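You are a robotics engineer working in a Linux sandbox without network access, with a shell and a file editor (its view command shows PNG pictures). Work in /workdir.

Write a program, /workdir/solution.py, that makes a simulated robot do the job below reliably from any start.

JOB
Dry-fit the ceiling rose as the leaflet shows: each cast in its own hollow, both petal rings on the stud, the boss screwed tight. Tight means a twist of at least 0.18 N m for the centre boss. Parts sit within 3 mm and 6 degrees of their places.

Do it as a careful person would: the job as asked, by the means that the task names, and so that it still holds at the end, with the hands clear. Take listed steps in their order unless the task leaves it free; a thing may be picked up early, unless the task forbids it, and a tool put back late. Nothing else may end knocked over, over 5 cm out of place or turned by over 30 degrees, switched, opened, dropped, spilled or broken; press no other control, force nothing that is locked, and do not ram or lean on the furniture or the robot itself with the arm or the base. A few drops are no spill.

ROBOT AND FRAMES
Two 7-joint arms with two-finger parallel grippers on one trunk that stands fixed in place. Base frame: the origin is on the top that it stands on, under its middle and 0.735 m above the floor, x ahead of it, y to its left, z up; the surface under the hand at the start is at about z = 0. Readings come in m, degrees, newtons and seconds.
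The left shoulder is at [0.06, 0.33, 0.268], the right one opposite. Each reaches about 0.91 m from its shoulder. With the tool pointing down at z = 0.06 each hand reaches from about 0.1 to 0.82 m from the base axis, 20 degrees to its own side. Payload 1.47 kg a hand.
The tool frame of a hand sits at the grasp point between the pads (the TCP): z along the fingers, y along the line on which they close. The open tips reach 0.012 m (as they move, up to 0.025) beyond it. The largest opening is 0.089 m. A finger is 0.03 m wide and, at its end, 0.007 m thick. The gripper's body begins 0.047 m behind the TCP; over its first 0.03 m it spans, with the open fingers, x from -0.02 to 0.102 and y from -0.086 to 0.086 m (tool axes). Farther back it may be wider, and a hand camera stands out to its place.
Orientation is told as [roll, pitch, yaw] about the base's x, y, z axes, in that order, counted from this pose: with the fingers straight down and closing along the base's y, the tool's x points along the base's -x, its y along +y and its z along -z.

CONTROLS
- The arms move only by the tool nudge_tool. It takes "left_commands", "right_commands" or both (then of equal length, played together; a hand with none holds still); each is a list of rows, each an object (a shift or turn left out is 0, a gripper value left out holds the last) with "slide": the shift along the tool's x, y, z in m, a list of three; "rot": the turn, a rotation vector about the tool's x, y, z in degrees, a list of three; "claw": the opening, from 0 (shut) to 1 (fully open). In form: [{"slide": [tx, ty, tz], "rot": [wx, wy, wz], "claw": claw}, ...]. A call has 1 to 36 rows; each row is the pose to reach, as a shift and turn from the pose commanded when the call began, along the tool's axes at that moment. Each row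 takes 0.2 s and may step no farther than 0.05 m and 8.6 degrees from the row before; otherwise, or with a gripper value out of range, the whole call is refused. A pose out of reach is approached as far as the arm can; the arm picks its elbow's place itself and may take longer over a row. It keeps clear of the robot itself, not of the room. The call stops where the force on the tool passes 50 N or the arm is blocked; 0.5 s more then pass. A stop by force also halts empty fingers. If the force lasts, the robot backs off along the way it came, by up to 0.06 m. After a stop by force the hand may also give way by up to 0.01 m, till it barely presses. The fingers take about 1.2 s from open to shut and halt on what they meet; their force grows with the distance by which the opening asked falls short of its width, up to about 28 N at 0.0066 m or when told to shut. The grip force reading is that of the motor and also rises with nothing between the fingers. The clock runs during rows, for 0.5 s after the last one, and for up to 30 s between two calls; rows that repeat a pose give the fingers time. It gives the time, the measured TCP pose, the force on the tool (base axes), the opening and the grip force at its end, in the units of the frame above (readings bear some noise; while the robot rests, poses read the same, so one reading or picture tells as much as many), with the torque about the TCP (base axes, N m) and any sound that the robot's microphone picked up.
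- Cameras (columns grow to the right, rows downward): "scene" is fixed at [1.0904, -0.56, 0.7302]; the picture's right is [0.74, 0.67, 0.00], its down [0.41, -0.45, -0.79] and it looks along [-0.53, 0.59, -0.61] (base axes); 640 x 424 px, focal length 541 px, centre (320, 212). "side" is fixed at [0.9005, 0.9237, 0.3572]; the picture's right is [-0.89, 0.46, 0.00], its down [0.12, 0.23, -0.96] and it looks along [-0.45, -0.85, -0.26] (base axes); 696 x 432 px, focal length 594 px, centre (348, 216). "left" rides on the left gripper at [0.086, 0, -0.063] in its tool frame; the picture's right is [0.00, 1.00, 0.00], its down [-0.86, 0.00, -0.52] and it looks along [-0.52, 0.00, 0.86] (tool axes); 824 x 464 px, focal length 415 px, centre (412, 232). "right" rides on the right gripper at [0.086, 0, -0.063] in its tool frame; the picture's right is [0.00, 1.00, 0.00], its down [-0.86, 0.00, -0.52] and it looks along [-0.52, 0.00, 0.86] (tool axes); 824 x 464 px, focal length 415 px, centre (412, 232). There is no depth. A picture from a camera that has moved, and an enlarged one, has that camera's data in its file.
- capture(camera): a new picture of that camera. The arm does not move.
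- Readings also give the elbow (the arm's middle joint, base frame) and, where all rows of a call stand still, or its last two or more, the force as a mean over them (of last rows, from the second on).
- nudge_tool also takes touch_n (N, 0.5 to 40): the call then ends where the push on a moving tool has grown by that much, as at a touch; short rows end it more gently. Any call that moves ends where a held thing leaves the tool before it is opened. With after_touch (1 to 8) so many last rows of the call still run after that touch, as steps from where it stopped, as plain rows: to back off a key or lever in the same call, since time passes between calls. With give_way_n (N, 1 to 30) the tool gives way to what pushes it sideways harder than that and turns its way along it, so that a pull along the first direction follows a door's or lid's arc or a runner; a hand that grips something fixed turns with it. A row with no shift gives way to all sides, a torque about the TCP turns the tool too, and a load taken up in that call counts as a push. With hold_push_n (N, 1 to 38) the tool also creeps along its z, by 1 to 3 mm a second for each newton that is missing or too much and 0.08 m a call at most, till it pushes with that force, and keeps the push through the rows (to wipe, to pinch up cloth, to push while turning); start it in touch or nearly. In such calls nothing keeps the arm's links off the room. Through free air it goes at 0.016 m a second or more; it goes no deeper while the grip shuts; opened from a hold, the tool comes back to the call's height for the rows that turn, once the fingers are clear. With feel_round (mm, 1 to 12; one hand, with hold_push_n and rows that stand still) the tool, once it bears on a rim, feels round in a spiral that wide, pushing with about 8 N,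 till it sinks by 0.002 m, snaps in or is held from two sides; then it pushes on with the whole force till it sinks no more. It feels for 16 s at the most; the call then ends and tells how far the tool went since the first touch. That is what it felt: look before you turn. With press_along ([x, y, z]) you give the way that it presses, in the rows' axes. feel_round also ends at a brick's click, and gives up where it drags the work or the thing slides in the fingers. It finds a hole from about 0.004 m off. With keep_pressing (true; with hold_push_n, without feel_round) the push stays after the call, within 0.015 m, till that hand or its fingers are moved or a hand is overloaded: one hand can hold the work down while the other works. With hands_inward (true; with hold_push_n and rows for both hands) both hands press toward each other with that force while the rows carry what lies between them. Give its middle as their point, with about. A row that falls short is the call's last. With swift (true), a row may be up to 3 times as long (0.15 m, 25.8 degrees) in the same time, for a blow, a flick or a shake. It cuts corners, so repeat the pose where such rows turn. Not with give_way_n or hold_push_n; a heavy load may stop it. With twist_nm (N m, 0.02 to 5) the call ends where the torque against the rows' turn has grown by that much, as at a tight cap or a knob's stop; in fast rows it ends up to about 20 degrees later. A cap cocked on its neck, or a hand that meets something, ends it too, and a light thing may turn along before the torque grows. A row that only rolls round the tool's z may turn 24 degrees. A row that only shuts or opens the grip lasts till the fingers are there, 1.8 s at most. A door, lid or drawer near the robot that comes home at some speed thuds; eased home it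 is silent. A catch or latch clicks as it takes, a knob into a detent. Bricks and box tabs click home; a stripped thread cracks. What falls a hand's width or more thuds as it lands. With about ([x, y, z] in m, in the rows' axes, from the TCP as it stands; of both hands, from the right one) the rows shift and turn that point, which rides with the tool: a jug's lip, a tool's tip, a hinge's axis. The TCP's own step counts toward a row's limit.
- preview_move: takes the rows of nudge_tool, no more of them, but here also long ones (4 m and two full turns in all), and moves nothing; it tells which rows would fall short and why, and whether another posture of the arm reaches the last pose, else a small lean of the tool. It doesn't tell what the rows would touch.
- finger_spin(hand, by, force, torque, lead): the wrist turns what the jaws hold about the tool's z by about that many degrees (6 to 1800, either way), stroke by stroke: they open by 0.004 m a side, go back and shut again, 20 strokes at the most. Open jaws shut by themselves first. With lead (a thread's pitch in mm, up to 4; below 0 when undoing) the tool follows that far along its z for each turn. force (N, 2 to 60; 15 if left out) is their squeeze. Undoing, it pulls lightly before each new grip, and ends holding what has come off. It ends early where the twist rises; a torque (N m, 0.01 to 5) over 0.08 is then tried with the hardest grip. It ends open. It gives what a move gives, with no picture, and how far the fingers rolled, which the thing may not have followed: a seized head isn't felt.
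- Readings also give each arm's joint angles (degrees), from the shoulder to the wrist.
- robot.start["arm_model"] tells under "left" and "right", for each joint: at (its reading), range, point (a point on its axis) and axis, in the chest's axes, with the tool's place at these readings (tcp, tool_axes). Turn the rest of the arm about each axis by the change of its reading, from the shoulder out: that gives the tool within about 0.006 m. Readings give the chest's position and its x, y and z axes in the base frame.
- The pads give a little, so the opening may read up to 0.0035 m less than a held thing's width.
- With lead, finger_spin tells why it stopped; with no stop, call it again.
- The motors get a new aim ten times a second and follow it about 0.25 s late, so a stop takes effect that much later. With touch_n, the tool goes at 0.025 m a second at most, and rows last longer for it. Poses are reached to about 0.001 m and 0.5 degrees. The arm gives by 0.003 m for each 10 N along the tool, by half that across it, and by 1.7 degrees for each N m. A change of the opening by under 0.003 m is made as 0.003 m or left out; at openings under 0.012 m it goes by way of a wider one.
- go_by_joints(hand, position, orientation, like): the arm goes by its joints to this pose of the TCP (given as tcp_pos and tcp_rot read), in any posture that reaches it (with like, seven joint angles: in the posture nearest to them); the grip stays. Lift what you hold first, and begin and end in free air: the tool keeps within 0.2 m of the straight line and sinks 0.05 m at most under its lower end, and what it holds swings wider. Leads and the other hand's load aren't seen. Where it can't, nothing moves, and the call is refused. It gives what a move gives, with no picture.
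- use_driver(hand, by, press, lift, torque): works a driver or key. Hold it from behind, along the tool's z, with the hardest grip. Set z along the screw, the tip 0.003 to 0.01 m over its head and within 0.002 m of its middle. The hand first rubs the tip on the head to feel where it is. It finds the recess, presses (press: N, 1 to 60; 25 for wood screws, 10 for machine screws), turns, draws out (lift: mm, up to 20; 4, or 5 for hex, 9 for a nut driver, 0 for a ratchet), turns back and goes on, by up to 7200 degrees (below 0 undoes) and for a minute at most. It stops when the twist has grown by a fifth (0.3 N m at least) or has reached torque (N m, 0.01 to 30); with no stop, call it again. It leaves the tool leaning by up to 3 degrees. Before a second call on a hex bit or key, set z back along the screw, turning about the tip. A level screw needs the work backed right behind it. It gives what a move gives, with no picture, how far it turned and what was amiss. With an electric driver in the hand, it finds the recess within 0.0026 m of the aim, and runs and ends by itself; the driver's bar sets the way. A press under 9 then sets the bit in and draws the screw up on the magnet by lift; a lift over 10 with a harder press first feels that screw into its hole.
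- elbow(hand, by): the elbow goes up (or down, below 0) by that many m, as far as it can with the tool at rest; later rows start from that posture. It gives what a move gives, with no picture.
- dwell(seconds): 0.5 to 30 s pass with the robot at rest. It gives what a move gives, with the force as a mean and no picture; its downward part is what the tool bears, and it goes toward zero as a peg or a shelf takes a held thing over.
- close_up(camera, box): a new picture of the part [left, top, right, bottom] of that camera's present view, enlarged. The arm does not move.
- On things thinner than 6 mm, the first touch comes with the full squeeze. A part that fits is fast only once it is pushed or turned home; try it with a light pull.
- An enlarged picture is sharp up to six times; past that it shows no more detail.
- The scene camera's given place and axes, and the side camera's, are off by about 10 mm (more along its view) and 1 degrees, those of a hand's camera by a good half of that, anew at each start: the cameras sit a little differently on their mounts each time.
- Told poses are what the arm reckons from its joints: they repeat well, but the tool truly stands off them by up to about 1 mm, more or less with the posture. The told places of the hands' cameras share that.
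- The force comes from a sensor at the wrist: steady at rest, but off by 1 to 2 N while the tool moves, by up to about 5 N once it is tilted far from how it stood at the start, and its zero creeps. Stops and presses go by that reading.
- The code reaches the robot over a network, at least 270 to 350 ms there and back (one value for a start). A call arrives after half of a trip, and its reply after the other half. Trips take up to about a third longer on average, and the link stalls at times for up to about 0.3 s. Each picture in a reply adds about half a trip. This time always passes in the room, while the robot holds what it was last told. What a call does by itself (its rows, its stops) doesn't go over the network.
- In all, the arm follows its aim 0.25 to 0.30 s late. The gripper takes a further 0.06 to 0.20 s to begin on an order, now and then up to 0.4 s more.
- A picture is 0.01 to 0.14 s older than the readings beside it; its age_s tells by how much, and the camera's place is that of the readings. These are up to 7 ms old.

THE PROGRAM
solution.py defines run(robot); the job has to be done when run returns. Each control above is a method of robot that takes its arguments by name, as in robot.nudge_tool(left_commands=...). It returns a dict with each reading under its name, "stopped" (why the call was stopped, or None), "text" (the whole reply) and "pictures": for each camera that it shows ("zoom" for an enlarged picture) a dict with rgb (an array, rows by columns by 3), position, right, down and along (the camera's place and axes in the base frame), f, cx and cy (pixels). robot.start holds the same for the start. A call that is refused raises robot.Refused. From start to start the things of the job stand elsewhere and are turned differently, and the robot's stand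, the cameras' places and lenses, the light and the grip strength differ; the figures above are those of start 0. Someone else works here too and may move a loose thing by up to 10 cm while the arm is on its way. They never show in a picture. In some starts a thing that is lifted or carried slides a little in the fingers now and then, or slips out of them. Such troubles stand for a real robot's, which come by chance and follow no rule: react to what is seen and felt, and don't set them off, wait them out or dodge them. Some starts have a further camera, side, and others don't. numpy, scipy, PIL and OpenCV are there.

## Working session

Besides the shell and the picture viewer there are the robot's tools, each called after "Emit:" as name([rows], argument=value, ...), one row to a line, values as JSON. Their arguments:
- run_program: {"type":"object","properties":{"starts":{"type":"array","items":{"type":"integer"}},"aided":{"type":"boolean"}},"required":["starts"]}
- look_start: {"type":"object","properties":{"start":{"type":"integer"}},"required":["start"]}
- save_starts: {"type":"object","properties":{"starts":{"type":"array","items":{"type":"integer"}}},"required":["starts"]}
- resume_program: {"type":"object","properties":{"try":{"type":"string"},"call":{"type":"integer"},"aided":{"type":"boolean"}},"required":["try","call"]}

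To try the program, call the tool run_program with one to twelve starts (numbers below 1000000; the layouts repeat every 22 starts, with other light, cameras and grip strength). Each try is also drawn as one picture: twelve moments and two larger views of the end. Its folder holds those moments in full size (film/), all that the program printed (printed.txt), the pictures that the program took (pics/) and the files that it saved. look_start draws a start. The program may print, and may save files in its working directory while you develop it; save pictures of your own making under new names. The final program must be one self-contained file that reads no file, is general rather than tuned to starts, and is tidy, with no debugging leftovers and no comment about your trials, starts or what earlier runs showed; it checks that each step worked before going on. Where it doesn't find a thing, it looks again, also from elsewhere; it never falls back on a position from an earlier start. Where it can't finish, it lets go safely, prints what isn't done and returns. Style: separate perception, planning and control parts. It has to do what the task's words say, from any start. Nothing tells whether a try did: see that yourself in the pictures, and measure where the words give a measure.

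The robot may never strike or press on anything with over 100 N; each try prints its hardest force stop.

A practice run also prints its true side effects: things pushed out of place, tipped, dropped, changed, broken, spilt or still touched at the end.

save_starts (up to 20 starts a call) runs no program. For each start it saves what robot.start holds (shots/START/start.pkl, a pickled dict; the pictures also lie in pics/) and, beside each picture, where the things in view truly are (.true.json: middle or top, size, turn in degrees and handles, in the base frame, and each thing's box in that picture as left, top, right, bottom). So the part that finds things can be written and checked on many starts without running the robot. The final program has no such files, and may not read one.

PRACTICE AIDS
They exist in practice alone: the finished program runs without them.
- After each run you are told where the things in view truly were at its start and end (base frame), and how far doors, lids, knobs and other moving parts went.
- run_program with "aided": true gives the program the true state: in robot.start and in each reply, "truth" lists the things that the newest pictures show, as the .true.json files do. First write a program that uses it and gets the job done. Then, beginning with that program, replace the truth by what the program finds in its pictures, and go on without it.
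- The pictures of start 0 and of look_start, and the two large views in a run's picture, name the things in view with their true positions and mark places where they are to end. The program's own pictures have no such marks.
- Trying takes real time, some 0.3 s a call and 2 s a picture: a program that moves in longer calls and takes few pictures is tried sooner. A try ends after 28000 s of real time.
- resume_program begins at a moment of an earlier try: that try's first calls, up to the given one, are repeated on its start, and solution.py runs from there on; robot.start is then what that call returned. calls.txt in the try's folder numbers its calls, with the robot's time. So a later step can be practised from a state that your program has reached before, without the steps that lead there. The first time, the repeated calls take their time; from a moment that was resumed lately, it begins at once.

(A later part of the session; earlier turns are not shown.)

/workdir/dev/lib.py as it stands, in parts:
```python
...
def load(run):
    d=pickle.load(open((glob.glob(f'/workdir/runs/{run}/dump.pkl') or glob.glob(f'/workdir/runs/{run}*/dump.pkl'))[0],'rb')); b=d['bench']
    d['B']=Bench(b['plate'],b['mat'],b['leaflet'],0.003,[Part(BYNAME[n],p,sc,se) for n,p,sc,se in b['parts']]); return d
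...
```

```bash
cd /workdir; cat src/a_geometry.py src/b_shapes.py; cat build.py
```

```text
"""Dry-fit a ceiling rose in the leaflet's order: broad leaves, slim leaves, flowers and beaded
borders into their hollows, the large and the small petal ring onto the stud, and the boss tight.

The file has five parts: geometry and the things' shapes, perception, planning, control, the job.
Lengths are in metres and angles in degrees; a pose is a 4 x 4 matrix in the base frame.
"""
import contextlib
import functools
import itertools
from dataclasses import dataclass, field, replace

import cv2
import numpy as np
from scipy.optimize import least_squares
from scipy.sparse.csgraph import dijkstra
from scipy.spatial.transform import Rotation

# ======================================================================================
# Geometry
# ======================================================================================

MM = 0.001
EX, EY, EZ = np.eye(3)
HANDS = ("left", "right")


class Hitch(Exception):
    """A step did not work as planned, and maybe a place needs another look."""

    def __init__(self, what, place=None):
        super().__init__(what)
        self.place = place


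def unit(v):
    return v / np.maximum(np.linalg.norm(v, axis=-1, keepdims=True), 1e-12)


def turn(axis, degrees):
    """Rotation matrices about one axis, for one angle or an array of them."""
    x, y, z = axis
    cross = np.array([[0, -z, y], [z, 0, -x], [-y, x, 0]])
    angle = np.radians(np.asarray(degrees, float))[..., None, None]
    return np.eye(3) + np.sin(angle) * cross + (1 - np.cos(angle)) * (cross @ cross)


def make_pose(position=(0, 0, 0), rotation=np.eye(3)):
    position, rotation = np.asarray(position, float), np.asarray(rotation, float)
    pose = np.zeros(np.broadcast_shapes(position.shape[:-1], rotation.shape[:-2]) + (4, 4))
    pose[..., :3, :3], pose[..., :3, 3], pose[..., 3, 3] = rotation, position, 1
    return pose


def flat_pose(x, y, z, yaw):
    return make_pose(np.stack(np.broadcast_arrays(x, y, z), -1), turn(EZ, yaw))


def inverse(pose):
    back = np.swapaxes(pose[..., :3, :3], -1, -2)
    return make_pose(-(back @ pose[..., :3, 3:])[..., 0], back)


def apply(pose, points):
    """Points (n x 3) carried by a pose, or by each of a stack of poses."""
    return points @ np.swapaxes(pose[..., :3, :3], -1, -2) + pose[..., None, :3, 3]


def shifted(pose, shift):
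    moved = np.array(pose)
    moved[..., :3, 3] += shift
    return moved


def twisted(pose, twist, pivot):
    """The pose after a small motion: a shift, and a turn (radians) about the pivot."""
    rotation = Rotation.from_rotvec(twist[3:]).as_matrix()
    return make_pose(pivot + twist[:3] - rotation @ pivot, rotation) @ pose


def rotation_vector(rotation):
    return Rotation.from_matrix(rotation).as_rotvec()


def angle_between(a, b):
    return np.degrees(np.arccos(np.clip(np.sum(unit(a) * unit(b), -1), -1, 1)))


def tilt_of(pose):
    return angle_between(pose[..., :3, 2], EZ)


def yaw_of(pose):
    return np.degrees(np.arctan2(pose[..., 1, 0], pose[..., 0, 0]))


def close_poses(poses, pose, distance, degrees):
    """Whether poses lie within a distance and a turn of a pose."""
    cosine = (np.sum(poses[..., :3, :3] * pose[:3, :3], (-1, -2)) - 1) / 2
    return (np.linalg.norm(poses[..., :3, 3] - pose[:3, 3], axis=-1) < distance) & (cosine > np.cos(np.radians(degrees)))


def arc(radius, degrees):
    angle = np.radians(degrees)
    return radius * np.stack([np.cos(angle), np.sin(angle)], -1)


def circle(radius, count=36):
    return arc(radius, np.arange(count) * 360 / count)


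def at_height(outline, z):
    return np.c_[outline, np.broadcast_to(z, len(outline))]


def box_corners(low, high):
    return np.array(list(itertools.product(*zip(low, high))), float)


def box_distance(points, low, high):
    """Signed distance of points from a box along the axes."""
    outside = np.maximum(np.asarray(low) - points, points - np.asarray(high))
    return np.linalg.norm(np.maximum(outside, 0), axis=-1) + np.minimum(outside.max(-1), 0)



# ======================================================================================
# The things' shapes (drawn in millimetres)
# ======================================================================================

MAT_TOP = 9 * MM
PLATE_TOP = 26 * MM
PLATE_RADIUS = 155 * MM
HOLLOW_DEPTH = 5 * MM
STUD_HEIGHT = 40 * MM
THREAD_PITCH = 1 * MM
THREAD_TURNS = 4
MAT_SIZE = np.array([0.36, 0.90])
LEAFLET_SIZE = np.array([0.30, 0.41])
LEAFLET_LEAN = 30
LEAFLET_FOOT = (-0.192, -0.216, -1), (0, 0.216, 1)  # the ground that its stand takes up, from its lower edge


def along_segments(starts, ends, spacing):
    """Points spread over segments, the segments' directions there, and their numbers."""
    counts = np.maximum(1, np.round(np.linalg.norm(ends - starts, axis=1) / spacing)).astype(int)
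    which = np.repeat(np.arange(len(starts)), counts)
    share = np.concatenate([(np.arange(count) + 0.5) / count for count in counts])
    steps = (ends - starts)[which]
    return starts[which] + share[:, None] * steps, unit(steps), which


@dataclass
class Edges:
    """Edge points of a thing in its own frame. Contrast is positive where the side to the
    left of the tangent is the brighter one, and near 0 where that can't be foretold."""
    points: np.ndarray
    tangents: np.ndarray
    contrast: np.ndarray
    trust: np.ndarray


class Sheet:
    """A flat thing, told from what is round it by a tint (weights of red, green and blue)."""

    def __init__(self, outlines, tint, spacing):
        corners = [at_height(outline, 0) for outline in outlines]
        ahead = [np.roll(outline, -1, 0) for outline in corners]
        self.points, self.tangents, _ = along_segments(np.vstack(corners), np.vstack(ahead), spacing)
        self.inward = np.cross(EZ, self.tangents)
        self.tint = np.array(tint, np.float32)
        self.middle = np.zeros(3)

    def edges(self, pose, eye):
        ones = np.ones(len(self.points))
        return Edges(self.points, self.tangents, ones, ones)


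class Solid:
    """A white part, made of lofts: stacks of (outline, height). Its body is known exactly,
    its relief roughly. It stands on z = 0 and points along x."""

    CELL = 0.4 * MM
    STEPS = np.array([1, 1.8, 2.8, 4, 5.5, 7, 9, 12, 15, 19, 24, 30, 38]) * MM
    tint = None

    def __init__(self, name, body, relief=(), hole=0, grip_lines=(), wall=14, petals=0):
        self.name, self.wall, self.petals = name, wall * MM, petals
        self.grip_lines = [(np.array([x, y, 0]) * MM, way, width * MM) for x, y, way, width in grip_lines]
        self.is_round = not grip_lines
        self.likenesses = (petals or 12) if self.is_round else 1  # turns in which it sits alike
        self.slides = [np.eye(4)]  # moves that leave it looking much the same
        lofts = [np.array([at_height(*level) for level in loft]) * MM for loft in (body, *relief)]
        self.corners = np.vstack([loft.reshape(-1, 3) for loft in lofts])
        self.low, self.high = self.corners.min(0), self.corners.max(0)
        self.middle = (self.low + self.high) / 2
        self.radius = np.linalg.norm(self.corners - self.middle, axis=1).max()
        self.slices = [a + (b - a) * share for loft in lofts for a, b in zip(loft, loft[1:])
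                       for share in np.linspace(0, 1, 7)]
        self.slices.sort(key=lambda ring: ring[0, 2])
        self._draw_heights(hole)
        table = [self._loft_edges(loft, 0.3 if k else 1.0) for k, loft in enumerate(lofts)]
        table[1:] = [rows[rows[:, 2] > rows[0, 2] + 0.5 * MM] for rows in table[1:]]
        if hole:
            bore = np.array([at_height(circle(hole * MM, 16)[::-1], z) for z in (0, self.high[2])])
            table.append(self._loft_edges(bore, 1.0))
        table = np.vstack(table)
        self.points, self.tangents, self.left, self.right = np.split(table[:, :12], 4, axis=1)
        self.trust = table[:, 12]
        self.crease = (angle_between(self.left, self.right) > 60) & (self.trust == 1)
        self.skin, self.skin_normals = self._spread_over_skin()
        self.petal_rings = [(share * self.high[0], self.high[2] - 1.5 * MM) for share in (0.5, 0.6, 0.7)]
        outside = np.vstack([self.points, self.corners])
        self.shell = outside[np.unique(np.round(outside / (7 * MM)), axis=0, return_index=True)[1]]

    @staticmethod
    def _loft_edges(rings, trust):
        """Rows of point, tangent, the normals of the faces left and right of it, and trust."""
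        ahead = np.roll(rings, -1, 1)
        walls = unit(np.cross(ahead[1:] - rings[:-1], rings[1:] - ahead[:-1]))
        cap = np.broadcast_to(EZ, walls[:1].shape)
        starts, ends, left, right = (np.concatenate(pieces).reshape(-1, 3) for pieces in (
            (rings, rings[:-1]), (ahead, rings[1:]),
            (walls, cap, np.roll(walls, 1, 1)), (-cap, walls, walls)))
        points, tangents, which = along_segments(starts, ends, 2 * MM)
        return np.c_[points, tangents, left[which], right[which], np.full(len(points), trust)]

    def _cells(self, xy):
        return (xy - self.low[:2]) / self.CELL + 3

    def _draw_heights(self, hole):
        self.heights = np.zeros((self._cells(self.high[:2])[::-1] + 4).astype(int), np.float32)
        for ring in self.slices + [at_height(circle(hole * MM), 0)] * bool(hole):
            outline = np.round(self._cells(ring[:, :2]) * 16).astype(np.int32)
            cv2.fillPoly(self.heights, [outline], float(ring[0, 2]), shift=4)
        self.core = cv2.erode(self.heights, np.ones((5, 5))) - 0.4 * MM

    def _spread_over_skin(self):
        """Points all over the surface, with normals as long as the areas that they stand for."""
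        stride = int(np.sqrt(np.count_nonzero(self.heights) / 70))
        inside = (self.heights > 0).astype(np.float32)
        smooth = cv2.blur(self.heights, (stride, stride)) / (cv2.blur(inside, (stride, stride)) + 1e-6)
        slope_y, slope_x = np.gradient(smooth, self.CELL)
        rows, columns = (stride * k + stride // 2 for k in np.nonzero(inside[stride // 2::stride, stride // 2::stride]))
        xy = (np.c_[columns, rows] - 3) * self.CELL + self.low[:2]
        area = (stride * self.CELL) ** 2
        tops = np.c_[-slope_x[rows, columns], -slope_y[rows, columns], np.ones(len(xy))] * area
        foot = np.flatnonzero((self.points[:, 2] == 0) & (self.trust == 1))
        length = np.linalg.norm(np.diff(self.points[foot], axis=0), axis=1).clip(0, 4 * MM).mean()
        foot = foot[::2]
        sides = self.left[foot] * length * self.wall
        points = [at_height(xy, self.heights[rows, columns]), at_height(xy, 0),
                  self.points[foot] + 0.25 * self.wall * EZ, self.points[foot] + 0.75 * self.wall * EZ]
        return np.vstack(points), np.vstack([tops, np.tile(-EZ * area, (len(xy), 1)), sides, sides])

    def _meets_itself(self, points, directions):
        probes = points[:, None] + directions[:, None] * self.STEPS[:, None]
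        cells = np.round(self._cells(probes[..., :2])).astype(int)
        rows, columns = self.core.shape
        roof = self.core[cells[..., 1].clip(0, rows - 1), cells[..., 0].clip(0, columns - 1)]
        return ((probes[..., 2] > 0.4 * MM) & (probes[..., 2] < roof)).any(1)

    def edges(self, pose, eye):
        """The outline and the creases that show from the eye, lit from above.
        Of a part that is down in a hollow, the plate hides the foot."""
        to_eye = unit(pose[:3, :3].T @ (eye - pose[:3, 3]) - self.points)
        left, right = (np.sum(face * to_eye, 1) > 0 for face in (self.left, self.right))
        k = np.flatnonzero((left != right) | (left & right & self.crease))
        hidden = self._meets_itself(self.points[k], to_eye[k])
        hidden |= (left != right)[k] & self._meets_itself(self.points[k], -to_eye[k])
        k = k[~hidden]
        light = [faces[k] * np.clip(1.4 * normals[k] @ pose[2, :3], 0, 1)
                 for faces, normals in ((left, self.left), (right, self.right))]
        sunk = abs(pose[2, 3] - PLATE_TOP + HOLLOW_DEPTH) < 2.4 * MM and pose[2, 2] > 0.998
        points = np.maximum(self.points[k], (-1, -1, sunk * HOLLOW_DEPTH))
        return Edges(points, self.tangents[k], light[0] - light[1], self.trust[k])

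    def lowest(self, rotation):
        """How far the part reaches below its origin in these attitudes."""
        return (rotation[..., 2, :] @ self.corners.T).min(-1)


class InShade:
    """A part in the hand's shadow, which leaves open which side of an edge is the brighter."""
    tint = None

    def __init__(self, shape):
        self.shape, self.middle = shape, shape.middle

    def edges(self, pose, eye):
        edges = self.shape.edges(pose, eye)
        return replace(edges, contrast=0 * edges.contrast, trust=3 * edges.trust)


def leaf_outline(xs, half_widths):
    side = np.c_[xs, half_widths]
    return np.vstack([side * [1, -1], side[::-1]])


def band_outline(inner, outer, half_angle):
    angles = np.linspace(-half_angle, half_angle, 17)
    return np.vstack([arc(outer, angles), arc(inner, angles[::-1])])


def turned_shape(profile, count=36, centre=(0, 0)):
    return [(circle(radius, count) + centre, z) for radius, z in profile]


def leaf(name, outline, pillow, grip_x):
    length, width = np.ptp(outline, axis=0)
    relief = [(outline * scale, z) for *scale, z in pillow]
    solid = Solid(name, [(outline, 0), (outline, 14)], [relief], grip_lines=[(grip_x, 0, 90, width), (0, 0, 0, length)])
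    solid.slides.append(flat_pose(0, 0, 0, 180))
    return solid


def petal_ring(name, radius, hub, petals):
    relief = turned_shape([(radius - 1.5, 8), (radius - 4, 10.5), (0.68 * radius, 12), (hub, 12)])
    return Solid(name, turned_shape([(radius, 0), (radius, 8)], 48),
                 [relief, turned_shape([(hub, 11), (hub, 13)], 24)], hole=3.6, wall=8, petals=petals)


def beaded_border():
    outline = band_outline(126, 144, 32) - (135, 0)
    bead = [(5.8, 14), (5.1, 17), (3.3, 19), (1, 20)]
    beads = [turned_shape(bead, 10, centre - (135, 0)) for centre in arc(135, (np.arange(12) - 5.5) * 64 / 12)]
    lines = [(*(arc(134.55, angle) - (135, 0)), angle, 18.9) for angle in (0, -8, 8, -16, 16, -25, 25)]
    border = Solid("beaded border", [(outline, 0), (outline, 14)], beads, grip_lines=lines)
    border.slides = [flat_pose(*(arc(135 * MM, angle) - (135 * MM, 0)), 0, angle) for angle in (0, -3, 3, -6, 6)]
    border.trust *= np.where(border.trust < 1, 0.4, np.where(np.abs(border.tangents[:, 0]) > 0.8, 4, 1))
    return border


BROAD_LEAF = leaf("broad leaf", leaf_outline([-37, -29.8, -10.4, 5.8, 22.4, 37], [7.5, 11.4, 19.3, 21, 15.1, 2.2]),
                  [(1, 1, 14), (0.92, 0.78, 17), (0.55, 0.4, 20)], 2)
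SLIM_LEAF = leaf("slim leaf", leaf_outline([-26, -20.5, -7.4, 4.2, 16, 26], [3.8, 5.9, 9.66, 10.5, 7.5, 1.1]),
                 [(1, 1, 14), (0.86, 0.8, 17.5), (0.45, 0.5, 20.3)], 1)
FLOWER = Solid("flower", turned_shape([(15, 0), (15, 14)]),
               [turned_shape([(14, 14), (12.5, 16.3), (9, 18), (2, 19)], 24)], petals=6)
BORDER = beaded_border()
LARGE_RING = petal_ring("large petal ring", 29, 12.2, 12)
SMALL_RING = petal_ring("small petal ring", 20, 8.4, 8)
BOSS_PROFILE = np.array([(13.1, 0), (13.7, 3), (13.6, 13), (12.7, 18), (10, 23), (6.5, 27), (3.5, 29), (0.5, 30)])
BOSS = Solid("boss", turned_shape(BOSS_PROFILE, 24), wall=17)
BOSS_FLANK = MM * np.array([at_height(circle(np.interp(z, BOSS_PROFILE[:, 1], BOSS_PROFILE[:, 0]), 48), z)
                            for z in np.linspace(2, 26, 14)])

QUARTERS = np.arange(4) * 90
SEATS = {  # in the plate's frame, in the order of the leaflet's steps
    BROAD_LEAF: flat_pose(*arc(76 * MM, QUARTERS).T, -HOLLOW_DEPTH, QUARTERS),
    SLIM_LEAF: flat_pose(*arc(73 * MM, QUARTERS + 45).T, -HOLLOW_DEPTH, QUARTERS + 45),
    FLOWER: flat_pose(*arc(131 * MM, QUARTERS + 45).T, -HOLLOW_DEPTH, QUARTERS + 45),
    BORDER: flat_pose(*arc(135 * MM, QUARTERS).T, -HOLLOW_DEPTH, QUARTERS),
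    LARGE_RING: flat_pose(0, 0, 1 * MM, 0)[None],
    SMALL_RING: flat_pose(0, 0, 15 * MM, 0)[None],
    BOSS: flat_pose(0, 0, 29 * MM + THREAD_TURNS * THREAD_PITCH, 0)[None],  # where it meets the thread
}
PART_COUNT = sum(map(len, SEATS.values()))


def on_stud(shape):
    return len(SEATS[shape]) == 1


def plate_sheet():
    hollows = [
        (leaf_outline([38.2, 48.8, 65, 82, 99, 113.6], [7.9, 13.5, 20, 21.8, 15.7, 2.6]), 0),
        (leaf_outline([46.2, 56.8, 65.7, 77.2, 89.3, 99.5], [4.5, 8, 10.5, 11.3, 8.2, 1.5]), 45),
        (circle(15.8, 24) + (131, 0), 45),
        (band_outline(125.2, 144.8, 32.32), 0)]
    outlines = [outline[::-1] @ turn(EZ, angle + quarter)[:2, :2].T * MM
                for outline, angle in hollows for quarter in QUARTERS]
    return Sheet([circle(PLATE_RADIUS, 120), *outlines], (-0.3, 0, 1), 6 * MM)


def rectangle(size):
    return np.array([[-1, -1], [1, -1], [1, 1], [-1, 1]]) * size / 2


PLATE = plate_sheet()
MAT = Sheet([rectangle(MAT_SIZE)[::-1]], (1, 0, -0.7), 12 * MM)
LEAFLET = Sheet([rectangle(LEAFLET_SIZE)], (-0.3, 0, 1), 8 * MM)
"""python build.py          -> tidy self-contained solution.py
   python build.py dev      -> self-contained snapshot with logging hooks
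   python build.py RUN K    -> the same, resuming from checkpoint K of RUN"""
import glob, re, sys, ast
src=''.join(open(f).read() for f in sorted(glob.glob('/workdir/src/[a-z]_*.py')))
if len(sys.argv)==1:
    out=[]
    for l in src.split('\n'):
        if re.match(r'\s*(if [\w.]+: )?(log|mark|checkpoint)\(',l) or 'INJECT(' in l: continue
        out.append(l)
    src=re.sub(r'\n{4,}','\n\n\n','\n'.join(out))
    assert not re.search(r'(?<![\w.])(log|mark|tw|checkpoint)\(',src)
else:
    src+='\n\n'+open('/workdir/dev/hooks.py').read()
    if len(sys.argv)>2:
        extra=sys.argv[3] if len(sys.argv)>3 else 'pass'
        src+=f'''
def _run(robot):
    job=Job(robot); restore(job,{sys.argv[1]!r},{sys.argv[2]}); {extra}
    job.assemble(); job.finish(); print(job.left_to_do())
'''
ast.parse(src); open('/workdir/solution.py','w').write(src); print(len(src.split('\n')),'lines')
```

```bash
cd /workdir; ls -t view | head -150 | tr '\n' ' '; ls view | grep -i leaf; ls start0/pics; python - <<'E'
import json
d=json.load(open('/workdir/shots/0/pics/000_scene.true.json')); print(d.keys()); 
for t in d['things'][:5]: print(t)
for k in d:
    if k!='things': print(k,str(d[k])[:1500])
E
```

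```text
src_037 placements.pkl src_036 t70.png dev_033.py t66.pkl t65.png src_032 t58.png t58_after.txt a.png t58_before.txt src_031 o2.txt o1.txt src_030 t54.png t51.png t48.png t47.png t46.png src_028 t40.png t39.png fallback_028.py parts10.pkl parts21.pkl parts9.pkl parts20.pkl parts8.pkl parts19.pkl parts7.pkl parts18.pkl parts6.pkl parts17.pkl parts5.pkl parts16.pkl parts15.pkl parts4.pkl parts14.pkl parts3.pkl parts13.pkl parts2.pkl parts12.pkl parts1.pkl parts11.pkl parts0.pkl b.png c.png 000_left.json
000_left.png
000_right.json
000_right.png
000_scene.json
000_scene.png
000_side.json
000_side.png
dict_keys(['time_s', 'things'])
{'name': 'broad leaf cast', 'centre': [0.6, 0.265, 0.019], 'size': [0.074, 0.042, 0.021], 'yaw': -177.0, 'tilt': 0, 'foot_top_z': [0.009, 0.03], 'box': [382, 193, 414, 214]}
{'name': 'slim leaf cast', 'centre': [0.6, 0.402, 0.019], 'size': [0.052, 0.021, 0.021], 'yaw': 177.0, 'tilt': 0, 'foot_top_z': [0.009, 0.03], 'box': [421, 169, 441, 185]}
{'name': 'flower cast', 'centre': [0.687, -0.177, 0.016], 'size': [0.03, 0.03, 0.019], 'yaw': 166.0, 'tilt': 35, 'foot_top_z': [-0.002, 0.034], 'box': [274, 335, 294, 356]}
{'name': 'beaded border cast', 'centre': [0.615, -0.234, 0.019], 'size': [0.036, 0.153, 0.02], 'yaw': -178.0, 'tilt': 0, 'foot_top_z': [0.009, 0.029], 'box': [192, 313, 265, 377]}
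{'name': 'broad leaf cast', 'centre': [0.6, 0.34, 0.019], 'size': [0.074, 0.042, 0.021], 'yaw': 176.0, 'tilt': 0, 'foot_top_z': [0.009, 0.03], 'box': [403, 178, 432, 199]}
time_s 0.0
```

```bash
cd /workdir; cat src/e_parts.py
```

```text
# ======================================================================================
# Perception: the loose and the seated parts
# ======================================================================================

FALLEN_ROLLS = {FLOWER: [[90], [160]], LARGE_RING: [[170]], SMALL_RING: [[170]], BOSS: [[90]]}


@dataclass
class Spot:
    """A white patch in a picture, and about where its middle lies."""
    view: View
    outline: np.ndarray
    pixel: np.ndarray
    place: np.ndarray
    sharpness: float

    def __post_init__(self):
        self.area = cv2.contourArea(self.outline)
        self.corner = self.outline.min(0) - 12
        self.mask = np.zeros((self.outline.max(0) + 12 - self.corner)[::-1], np.float32)
        cv2.fillPoly(self.mask, [self.outline - self.corner], 1)

    def holds(self, pixels):
        where = (pixels - self.corner).reshape(-1, pixels.shape[-2], 2).astype(np.float32)
        return cv2.remap(self.mask, where, None, cv2.INTER_LINEAR).reshape(pixels.shape[:-1])

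    def is_whole(self):
        return self.view.shows(self.view.on_level(self.outline, self.place[2])).all()

    def looks_like_plaster(self):
        around = cv2.dilate(self.mask, np.ones((21, 21))) - cv2.dilate(self.mask, np.ones((7, 7)))
        inside, outside = (self.view.colours(np.argwhere(mask)[None, ::1 + int(mask.sum()) // 500, ::-1] + self.corner)[0]
                           for mask in (self.mask, around))
        red, _, blue = np.median(inside, 0)
        return 0.55 * red < blue < 1.3 * red and np.median(inside.min(1)) > 1.15 * np.median(outside.min(1))


def behind_leaflet(bench, eye, point):
    """Whether the leaflet hides a point from the eye, or the point is on the foot of its stand."""
    on_foot = box_distance(apply(inverse(bench.leaflet), point[None])[0], *LEAFLET_FOOT) < 0
    return on_foot or leaflet_distance(bench, np.linspace(point, eye, 80)).min() < 3 * MM


def white_spots(view, bench):
    """Patches of a part's size that are whiter than what is round them, at any brightness."""
    white = np.log(tinted(view.levels[0], None) + 12)
    slope = np.hypot(*np.gradient(cv2.GaussianBlur(white, (0, 0), 1)))
    spots = []
    for level in np.arange(3.7, 5.5, 0.12):
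        for outline in cv2.findContours((white > level).astype(np.uint8), cv2.RETR_LIST, cv2.CHAIN_APPROX_NONE)[0]:
            if len(outline) < 40 or cv2.contourArea(outline, oriented=True) > -100:
                continue
            moments, outline = cv2.moments(outline), outline[:, 0]
            pixel = np.array([moments["m10"], moments["m01"]]) / moments["m00"]
            place = view.on_level(pixel, bench.ground(view.on_level(pixel, PLATE_TOP)) + 12 * MM)
            area = moments["m00"] * (view.project(place)[1] / view.f) ** 2
            sharpness = np.percentile(slope[outline[:, 1], outline[:, 0]], 25)
            if 250e-6 < area < 5500e-6 and sharpness > 0.02:
                spots.append(Spot(view, outline, pixel, place, sharpness))
    kept = []
    for spot in sorted(spots, key=lambda spot: (not view.frames(spot.outline).all(), -spot.sharpness * np.sqrt(spot.area))):
        if (not any(other.holds(spot.outline[::5]).max() + spot.holds(other.outline[::5]).max() for other in kept)
                and bench.over_mat(spot.place, 0.25) and spot.looks_like_plaster()
                and not behind_leaflet(bench, view.eye, spot.place)):
            kept.append(spot)
    return kept


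def shown_skin(shape, rotations, to_eye):
    """The areas of a part's skin that face the eye, and how brightly they are lit from above."""
    normals = shape.skin_normals @ np.swapaxes(rotations, -1, -2)
    return (normals @ to_eye).clip(0), (0.15 + 1.4 * unit(normals)[..., 2]).clip(0, 1)


def overlap(spot, shape, poses):
    """How well a part in these poses accounts for a spot: its lit side in it, and nothing left over."""
    areas, light = shown_skin(shape, poses[..., :3, :3], -spot.view.rays(spot.pixel))
    pixels, depth = spot.view.project(apply(poses, shape.skin))
    inside = spot.holds(pixels) * areas
    filled = np.sum(inside * (spot.view.f / depth) ** 2, -1) / spot.area
    return np.sum(inside * light, -1) / np.sum(areas * light, -1) * np.minimum(filled, 1)


def resting_poses(spot, shape, bench):
    """Groups of poses in which a part would make this spot: seated, standing, tipped or fallen over."""
    def under_spot(rotations, ground):
        weights = np.prod(shown_skin(shape, rotations, -spot.view.rays(spot.pixel)), 0)
        bright = np.sum(shape.skin @ np.swapaxes(rotations, 1, 2) * weights[..., None], 1) / weights.sum(1)[:, None]
        heights = ground - shape.lowest(rotations) + bright[:, 2]
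        return make_pose(spot.view.on_level(np.tile(spot.pixel, (len(heights), 1)), heights) - bright, rotations)

    yaws = turn(EZ, np.arange(0, 360, 10))
    standing, ground = yaws[:1] if shape.is_round else yaws, bench.ground(spot.place)
    yield under_spot(standing, ground)
    for rolls in FALLEN_ROLLS.get(shape, [[90, -90], [130, -130], [179]]):
        yield under_spot(np.vstack([yaws @ turn(EX, roll) for roll in rolls]), ground)
    if shape in (BROAD_LEAF, SLIM_LEAF):
        yield under_spot(yaws @ turn(EY, -90), ground)
    local = apply(inverse(bench.mat), spot.place[None])[0, :2]
    for axis in np.flatnonzero(np.abs(np.abs(local) - MAT_SIZE / 2) < 0.7 * shape.radius):
        edge = np.cross(EZ, bench.mat[:3, axis] * np.sign(local[axis]))
        yield under_spot(np.vstack([turn(edge, tilt) @ standing for tilt in (10, 22, 34)]), 0)
    if bench.over_plate(spot.place, shape.radius):
        yield bench.plate @ SEATS[shape]
        yield under_spot(turn(EX, 2) @ standing, ground - HOLLOW_DEPTH / 2)


def attitude_gap(shape, poses, pose):
    """By how many degrees poses are turned from a pose; round parts may spin freely."""
    axes = [2] if shape.is_round else [0, 2]
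    return np.max([angle_between(poses[..., :3, axis], pose[:3, axis]) for axis in axes], 0)


def odds_of(pose):
    """Parts mostly stand level."""
    return np.interp(tilt_of(pose), [0, 0.5, 45, 60, 180], [1, 0.94, 0.94, 0.9, 0.85])


def face_agrees(part, views):
    """1, or less if the pictures show relief where the part's flat bottom would be, or none on its top."""
    bottom = part.shape.skin[part.shape.skin[:, 2] == 0]
    upright = part.pose[2, 2] > 0
    face = apply(part.pose, (part.shape.skin[:len(bottom)] if upright else bottom)[:, None] + at_height(circle(1.2 * MM, 4), 0))
    grain = []
    for view in views:
        if angle_between(part.pose[:3, 2] * (1 if upright else -1), view.eye - part.middle) < 55:
            white = np.log(tinted(view.colours(view.project(face)[0]), None) + 12)
            grain.extend(np.ptp(white, axis=1)[view.shows(face[:, 0])])
    if len(grain) < 20:
        return 1
    return np.interp(np.median(grain), *(([0.03, 0.06], [0.55, 1]) if upright else ([0.04, 0.1], [1, 0.6])))


def flutes_agree(pose, views):
    """How much of the grain on the boss runs along its flutes, if it has this pose; 0.5 by chance."""
    flank = apply(pose, BOSS_FLANK)
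    normals = unit(np.cross(np.roll(flank, -1, 1) - np.roll(flank, 1, 1), np.gradient(flank, axis=0)))
    across = along = 1e-9
    for view in views:
        white = np.log(tinted(view.colours(view.project(flank)[0]), None) + 12)
        facing = ((angle_between(normals, view.eye - flank) < 60) & view.shows(flank))[1:-1]
        across += np.sum(np.abs(np.roll(white, 1, 1) + np.roll(white, -1, 1) - 2 * white)[1:-1] * facing)
        along += np.sum(np.abs(np.diff(white, 2, axis=0)) * facing)
    return across / (across + along)


def turn_to_petals(part, view):
    """A round part's pose with its x axis along a petal."""
    shape, angles = part.shape, np.arange(0, 360, 2.5)
    rings = apply(part.pose, np.array([at_height(arc(radius, angles), z) for radius, z in shape.petal_rings]))
    white = np.log(tinted(view.colours(view.project(rings)[0]), None) + 12)
    wave = np.sum((white - white.mean()) * view.shows(rings) * np.exp(1j * shape.petals * np.radians(angles)))
    return part.pose @ make_pose(rotation=turn(EZ, np.degrees(np.angle(wave)) / shape.petals))


def witnesses(bench, views, place, count=3):
    """The views that show a place best: from near, from above and from different sides."""
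    ring = place + at_height(circle(0.02, 6), 0)
    views = [view for view in views if view.shows(ring).mean() > 0.6 and not behind_leaflet(bench, view.eye, place)]
    to_eye = np.reshape([view.eye - place for view in views], (-1, 3))
    merit = unit(to_eye)[:, 2] ** 2 * [view.f for view in views] / np.linalg.norm(to_eye, axis=1)
    chosen = []
    while len(chosen) < min(count, len(views)):
        chosen.append(merit.argmax())
        merit *= (0.1 + angle_between(to_eye, to_eye[chosen[-1]]) / 25).clip(0, 1)
        merit[chosen] = 0
    return [views[k] for k in chosen]


def fit_leaning(bench, shape, start, views, others, in_front):
    """A part that does not stand level, as the views show it. It has to rest on something,
    and unless it has fallen over it needs an edge, the plate or another part to lean on."""
    fit = fit_shape(shape, start, views, 4 * MM, (5, 5, 1.5, 8, 8, 10), in_front=in_front)
    corners, middle = apply(fit.pose, shape.corners), apply(fit.pose, shape.middle[None])[0]
    on_plate = bench.over_plate(corners).any()
    on_parts = any(box_distance(apply(inverse(fit.pose) @ other.pose, other.shape.shell), shape.low, shape.high).min() < 2 * MM
                   for other in others)
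    height = np.min(corners[:, 2] - bench.ground(corners, -2 * MM))
    rise = np.clip(height, -HOLLOW_DEPTH * on_plate, 0.03 * on_parts) - height
    if abs(rise) > 0.3 * MM:
        sight = middle - views[0].eye
        fit = fit_shape(shape, shifted(fit.pose, rise * sight / sight[2]), views, 2 * MM, (3, 3, 0.1, 1, 1, 3), in_front=in_front)
    bottom = apply(fit.pose, shape.points[shape.points[:, 2] == 0])
    under = bench.ground(bottom, 2 * MM)
    on_edge = np.any((under > max(bottom[:, 2].min(), 0) + 2 * MM) & (np.abs(bottom[:, 2] - under) < 3 * MM))
    return Part(shape, fit.pose, fit.score * (1 if on_plate or on_parts or on_edge or tilt_of(fit.pose) > 75 else 0.7))


def refit_boss(bench, part, views):
    """In outline the boss is all but a ball. So try every way for it to rest, and judge by its flutes too."""
    yaws = turn(EZ, np.arange(0, 360, 30))
    propped = bench.over_plate(part.middle)
    rolls = (25, 55, 85, 115, 145) if propped else (80, 103)
    rotations = np.vstack([yaws[:1]] + [yaws @ turn(EX, roll) for roll in rolls])
    starts = make_pose(part.middle - rotations @ BOSS.middle, rotations)
    grounded = slice(1 if propped else None)
    starts[grounded, 2, 3] = bench.ground(part.middle) - BOSS.lowest(rotations[grounded])
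    found = []
    for start in (part.pose, *starts):
        upright = tilt_of(start) < 0.5
        slack = (5, 5, 0.1, 0.1, 0.1, 1) if upright else (5, 5, 1.5 if propped else 0.5, 6, 6, 10)
        fit = fit_shape(InShade(BOSS), start, views, 4 * MM, slack)
        pose = levelled(fit.pose, start[2, 3]) if upright else fit.pose
        found.append((fit.score * flutes_agree(pose, views) * odds_of(pose), fit.score, pose))
    merit, score, pose = max(found, key=lambda option: option[0])
    return Part(BOSS, pose, min(score, merit / 0.5), sighting=views[0])


def refit(bench, part, views):
    """The part as these views show it, near its pose so far. One that stands level stays so,
    and one that seemed to lean a little may turn out to be level."""
    shape, tilt = part.shape, tilt_of(part.pose)
    if shape is BOSS:
        return refit_boss(bench, part, views)
    around = [other for other in bench.others(part)
              if 0.01 < np.linalg.norm(other.middle - part.middle) < other.shape.radius + 0.05]
    near = [other for other in around if other.pose[2, 3] > part.pose[2, 3] - 12 * MM]
    levels = np.array([0, MAT_TOP, PLATE_TOP, PLATE_TOP + SEATS[shape][0, 2, 3]])
    level = levels[np.abs(levels - part.pose[2, 3]).argmin()]
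    found = []
    for slide in shape.slides:
        if tilt < 12:
            fit = fit_shape(shape, levelled(part.pose @ slide, level), views, 4 * MM, (5, 5, 0.1, 0.1, 0.1, 10), in_front=near)
            found.append(Part(shape, levelled(fit.pose, level), fit.score))
        if tilt > 0.5:
            found.append(fit_leaning(bench, shape, part.pose @ slide, views, around, near))
    best = max(found, key=lambda option: option.score * odds_of(option.pose) ** 2)
    best.score *= face_agrees(best, views)
    best.sighting = views[0]
    if shape.petals and tilt_of(best.pose) < 45:
        best.pose = turn_to_petals(best, views[0])
    return best


def identify(spot, bench, views):
    """The part that a spot most likely is, or None."""
    guesses = []
    for shape in SEATS:
        for poses in resting_poses(spot, shape, bench):
            merit = overlap(spot, shape, poses) * odds_of(poses)
            for _ in range(1 if shape is BOSS else 4):
                guesses.append(Part(shape, poses[merit.argmax()], merit.max()))
                merit[attitude_gap(shape, poses, guesses[-1].pose) < 40] = 0
    guesses.sort(key=lambda guess: -guess.score)
    views = [spot.view] + [view for view in witnesses(bench, views, spot.place) if view is not spot.view][:2]
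    found = [refit(replace(bench, parts=bench.seated()), guess, views) for guess in guesses[:10] if guess.score > max(0.4, 0.8 * guesses[0].score)]
    for part in found:
        part.score *= odds_of(part.pose) * np.sqrt(overlap(spot, part.shape, part.pose))
    return max(found, key=lambda part: part.score, default=None)


def share_explained(spot, part):
    """The share of a spot that a part covers."""
    areas, _ = shown_skin(part.shape, part.pose[:3, :3], -spot.view.rays(spot.pixel))
    pixels, depth = spot.view.project(apply(part.pose, part.shape.skin))
    return np.sum(spot.holds(pixels) * areas * (spot.view.f / depth) ** 2) / spot.area


def misfit(part, poses):
    """How far a part's foot lies at most from where it would in each of these poses."""
    shape = part.shape
    if shape.is_round:
        lean = np.radians(attitude_gap(shape, poses, part.pose)) * shape.high[0]
        return np.hypot(np.linalg.norm(poses[..., :3, 3] - part.pose[:3, 3], axis=-1), lean)
    foot = shape.corners[shape.corners[:, 2] == 0]
    return np.linalg.norm(apply(poses, foot) - apply(part.pose, foot), axis=-1).max(-1)


def seat_of(part, plate):
    """The seat that a part is in, or None."""
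    misses = misfit(part, plate @ SEATS[part.shape])
    return int(misses.argmin()) if misses.min() < 2.5 * MM else None


def unexplained(bench, spots):
    """The spots that no trusted part accounts for, first those that are likeliest to be parts."""
    parts = bench.trusted()
    spots = [spot for spot in spots if sum(share_explained(spot, part) for part in parts) < 0.5]
    return sorted(spots, key=lambda spot: -spot.sharpness * (1 if bench.over_mat(spot.place, 0.05) else 0.5))


def notice_parts(bench, views):
    """Add to the bench the parts that the views show and that it lacks, or has elsewhere.
    Return all white spots, also those that are cut off."""
    spots = [spot for view in views for spot in white_spots(view, bench)]
    spots.sort(key=lambda spot: np.linalg.norm(spot.view.eye - spot.place) / unit(spot.view.eye - spot.place)[2] ** 2)
    for spot in filter(Spot.is_whole, spots):
        shares = {part: share_explained(spot, part) for part in bench.parts
                  if np.linalg.norm(part.middle - spot.place) < part.shape.radius + 0.1}
        rivals = [part for part, share in shares.items() if share > 0.15]
        explained = sum(shares.values()) > 0.7
        doubtful = any(part.score < 0.65 and part.sighting in views for part in rivals)
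        if any(part.seat is not None for part in rivals) or (explained and not doubtful):
            continue
        best = identify(spot, bench, views)
        if best and best.score > max([0.4] + [part.score if explained else 0.6 for part in rivals]):
            bench.parts = [part for part in bench.parts if part not in rivals] + [best]
            seat = seat_of(best, bench.plate)
            best.seat = seat if seat in bench.free_seats(best.shape) else None
    return spots


def sight_plate(bench, view, in_front=()):
    """The plate as a close view shows it, so that the camera's small errors drop out."""
    fit = fit_shape(PLATE, bench.plate, [view], 3 * MM, (3, 3, 1, 0.2, 0.2, 1),
                    in_front=[*in_front, *bench.loose()], riders=bench.seated())
    log('plate fit %.2f %.0f' % (fit.score, fit.count))
    return fit.pose if fit.score > 0.4 and fit.count > 15 else None


def sight_held(held, view, slack=(1.5, 0.5, 0.15, 0.7, 0.7, 3)):
    """A part's pose in the tool's frame, near its pose so far."""
    starts = view.tool @ flat_pose(0, 0, 0, [0] if held.shape.is_round else [0, -1.2, 1.2]) @ held.pose
    fits = [fit_shape(InShade(held.shape), start, [view], 2 * MM, slack, view.tool[:3, :3]) for start in starts]
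    best = max(fits, key=lambda fit: fit.score)
    return Part(held.shape, inverse(view.tool) @ best.pose, best.score)


def tied_to_plate(bench, views, in_front=()):
    """Those of the views that show the plate, with their poses corrected by where they show it."""
    plates = [(view, plate) for view in views if (plate := sight_plate(bench, view, in_front)) is not None]
    for view, plate in plates:
        view.pose = bench.plate @ inverse(plate) @ view.pose
    return [view for view, _ in plates]


def sits_home(bench, part, views, in_shade=False):
    """Whether views that are tied to the plate bear out that a part is in its seat."""
    above = [other for other in bench.seated() if other.pose[2, 3] > part.pose[2, 3] + MM]
    shape = InShade(part.shape) if in_shade else part.shape
    fit = fit_shape(shape, part.pose, views, 3 * MM, (3, 3, 0.3, 0.3, 0.3, 5), in_front=above)
    log('HOME' if in_shade else 'REVIEW', part.shape.name, part.seat, part in bench.parts, tw(part.pose, fit.pose), 'sc %.2f n %.0f misfit %.1f' % (fit.score, fit.count, 1000 * misfit(Part(part.shape, fit.pose), part.pose)))
    least_score, most_misfit = (0.48, 2.2 * MM) if in_shade else (0.4, 2.8 * MM)
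    score = fit.score * (1 if in_shade else face_agrees(part, views) ** 2)
    return score > least_score and misfit(Part(part.shape, fit.pose), part.pose) < most_misfit


def cocked(part, views):
    """The pose of a long part whose one end the views show on the rim of its hollow; None if they show it level."""
    size = (part.shape.high - part.shape.low)[:2]
    tips = turn((EY, EX)[size.argmax()], np.degrees(HOLLOW_DEPTH / size.max()) * np.array([1, -1]))
    level, *tipped = (fit_shape(part.shape, start, views, 3 * MM, (3, 3, 0.3, 0.3, 0.3, 5))
                      for start in (part.pose, *(part.pose @ make_pose(HOLLOW_DEPTH / 2 * EZ, tips))))
    best = max(tipped, key=lambda fit: fit.score)
    log('COCKED', part.shape.name, part.seat, '%.2f %.2f' % (level.score, best.score - level.score))
    return best.pose if best.score > level.score + 0.05 else None


def white_on_plate(bench, view):
    """The pixels that have the colour of the seated parts rather than that of the plate."""
    plaster, plate = (np.median(view.colours(view.project(points)[0][None])[0], 0) for points in (
        np.array([part.middle for part in bench.seated()]), apply(bench.plate, 0.97 * PLATE_RIM.points)))
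    here, plaster_warmth, plate_warmth = (np.log((colour[..., 0] + 12) / (colour[..., 2] + 12))
                                          for colour in (view.levels[0], plaster, plate))
    bright = tinted(view.levels[0], None) > 0.55 * plaster.min()
    return bright & (np.abs(here - plaster_warmth) < 0.4 * (plaster_warmth - plate_warmth))


def white_on_mat(bench, view):
    """The pixels on the mat that are much whiter than what is mostly round them."""
    white = tinted(view.levels[0], None).clip(0, 255).astype(np.uint8)
    ground = view.on_level(np.indices(view.size).T, MAT_TOP)
    return (white > 1.6 * cv2.medianBlur(white, 151)) & bench.over_mat(ground) & ~bench.over_plate(ground, 0.01)


def surplus_white(bench, view, white):
    """For each pixel: 1 where it is white though no known part is there, 0 where one is, -1 where it is not white."""
    known = np.zeros(white.shape, np.uint8)
    for part in bench.parts:
        for ring in part.shape.slices if view.frames(view.project(part.middle)[0], -100) else ():
            cv2.fillPoly(known, [np.round(view.project(apply(part.pose, ring))[0]).astype(np.int32)], 1)
    return np.where(white, 1.0 - cv2.dilate(known, np.ones((3, 3))), -1).astype(np.float32)


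def skyline(bench, place, cell=2 * MM, half=0.26):
    """A function that tells the height of the ground, with its hollows and the known parts, under points round a place."""
    corner, count = place - half, int(2 * half / cell)
    heights = bench.ground(corner + cell * np.stack(np.mgrid[:count, :count, :1], -1)[:, :, 0]).astype(np.float32)
    rings = [apply(bench.plate @ seat, shape.slices[0]) for shape in SEATS for seat in SEATS[shape] if not on_stud(shape)]
    rings += [apply(part.pose, ring) for part in bench.parts for ring in part.shape.slices]
    for ring in sorted(rings, key=lambda ring: ring[0, 2]):
        cv2.fillPoly(heights, [np.round((ring - corner)[:, 1::-1] / cell).astype(np.int32)], ring[0, 2])

    def height_under(points):
        cells = np.round((points - corner) / cell).astype(int).clip(0, count - 1)
        return heights[cells[..., 0], cells[..., 1]]

    return height_under


def breed_poses(shape, roll, seeds, merit_of, height_under):
    """Poses that are rolled about so far and rest on what is under them, the best first.
    They are bred for merit, and for lying low, from random ones that touch a seed."""
    random, count = np.random.default_rng(0), 1500
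    rotations = turn(EZ, random.uniform(0, 360, count)) @ turn(EX, random.normal(roll, 12, count))
    anchors = rotations @ (random.choice(shape.skin, count) - shape.middle)[..., None]
    middles = random.choice(seeds, count) - anchors[..., 0]
    for spread in np.array([4, 3, 2.5, 2, 1.5, 1, 0.7, 0]) * MM:
        poses = make_pose(middles - rotations @ shape.middle, rotations)
        skin = apply(poses, shape.skin)
        poses[:, 2, 3] += np.max(height_under(skin) - skin[..., 2], 1)
        middles = apply(poses, shape.middle[None])[:, 0]
        merit = merit_of(poses) - 10 * middles[:, 2] - (np.abs(tilt_of(poses) - abs(roll)) > 35)
        best = np.argsort(-merit)[:count // 10]
        middles = np.repeat(middles[best], 10, 0) + random.normal(0, spread, (count, 3))
        jolts = Rotation.from_rotvec(random.normal(0, spread / shape.radius, (count, 3)))
        rotations = jolts.as_matrix() @ np.repeat(rotations[best], 10, 0)
    return poses[best]


def find_stray(bench, views, place):
    """A part of the kind now due that is missing and lies round a place, among or on known ones
    so that its white runs into theirs; or None."""
    shape, on_plate = bench.next_shape(), bench.over_plate(place)
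    if not (shape and bench.lacks(shape) and views) or (on_plate and not bench.seated()):
        return None
    white_in, height_under = white_on_plate if on_plate else white_on_mat, skyline(bench, place)
    surpluses = [surplus_white(bench, view, white_in(bench, view)) for view in views]

    def near(points, distance):
        return np.linalg.norm((points - place)[..., :2], axis=-1) < distance

    def evidence(points):
        return [cv2.remap(surplus, view.project(points)[0].astype(np.float32), None, cv2.INTER_LINEAR)
                for view, surplus in zip(views, surpluses)]

    def merit_of(poses):
        """The share of the part that shows on surplus white, less twice the lit share that shows on no white."""
        shares = []
        for view, values in zip(views, evidence(apply(poses, shape.skin))):
            areas, light = shown_skin(shape, poses[:, :3, :3], unit(view.eye - np.median(seeds, 0)))
            shares.append(np.average(np.where(values > 0, values, 2 * light * values), 1, areas))
        return np.where(near(poses[:, :3, 3], 0.175), np.mean(shares, 0), -2)

    seeds = place + np.random.default_rng(0).uniform((-0.17, -0.17, 0), (0.17, 0.17, 0.03), (100, 1000, 3))
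    seeds[..., 2] += bench.ground(seeds) - place[2]
    seeds = seeds[(np.min(evidence(seeds), 0) > -0.5) & (np.max(evidence(seeds), 0) > 0.5) & near(seeds, 0.17)]
    log('STRAY seeds', len(seeds))
    found = []
    for roll in () if len(seeds) < 10 else [0, 90] if shape is BOSS else [0, 30, -30, 90, -90, 170]:
        guesses = breed_poses(shape, roll, seeds, merit_of, height_under)
        rival = guesses[misfit(Part(shape, guesses[0]), guesses) > 5 * MM][:1]
        found += [refit(bench, Part(shape, guess), views) for guess in (guesses[0], *rival)]
        log('STRAY guess', Part(shape, guesses[0]).middle, '%.0f %.2f' % (tilt_of(guesses[0]), merit_of(guesses[:1])[0]), found[-1].middle, 'tilt %.0f yaw %.0f sc %.2f merit %.2f' % (tilt_of(found[-1].pose), yaw_of(found[-1].pose), found[-1].score, merit_of(found[-1].pose[None])[0]))
    found = [part for part in found if part.score > 0.42 and merit_of(part.pose[None])[0] > 0.08]
    return max(found, key=lambda part: part.score * odds_of(part.pose), default=None)


def review_plate(bench, views, stud_is_sure):
    """From views of the whole plate, learn where it is, which seats are filled and what else lies on it.
    Return the views that show it."""
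    if not any(sight_plate(bench, view) is not None for view in views):
        if fits := [fit for view in views if (fit := find_plate(view, bench.plate, 0.15))]:
            bench.move_plate(max(fits, key=lambda fit: fit.score).pose)
    views = tied_to_plate(bench, views)
    if not views:
        raise Hitch("the plate is not to be seen")
    bench.parts = [part for part in bench.parts if part.seat is not None or not bench.over_plate(part.middle)]
    if shape := bench.next_shape():
        guesses = [Part(shape, bench.seat_pose(shape, seat), seat=seat) for seat in bench.free_seats(shape)]
        bench.parts += [part for part in guesses if sits_home(bench, part, views)]
    if stray := find_stray(bench, views, bench.plate[:3, 3]):
        bench.parts.append(stray)
    for part in sorted(bench.seated(), key=lambda part: -part.pose[2, 3]):
        covered = stray and np.linalg.norm(stray.middle - part.middle) < stray.shape.radius + 0.015
        if covered or (on_stud(part.shape) and stud_is_sure):
            continue
        if not sits_home(bench, part, views):
            bench.parts.remove(part)
        elif on_stud(part.shape):
            stud_is_sure = True  # the parts under this one hold it up
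    notice_parts(bench, views)
    return views
```

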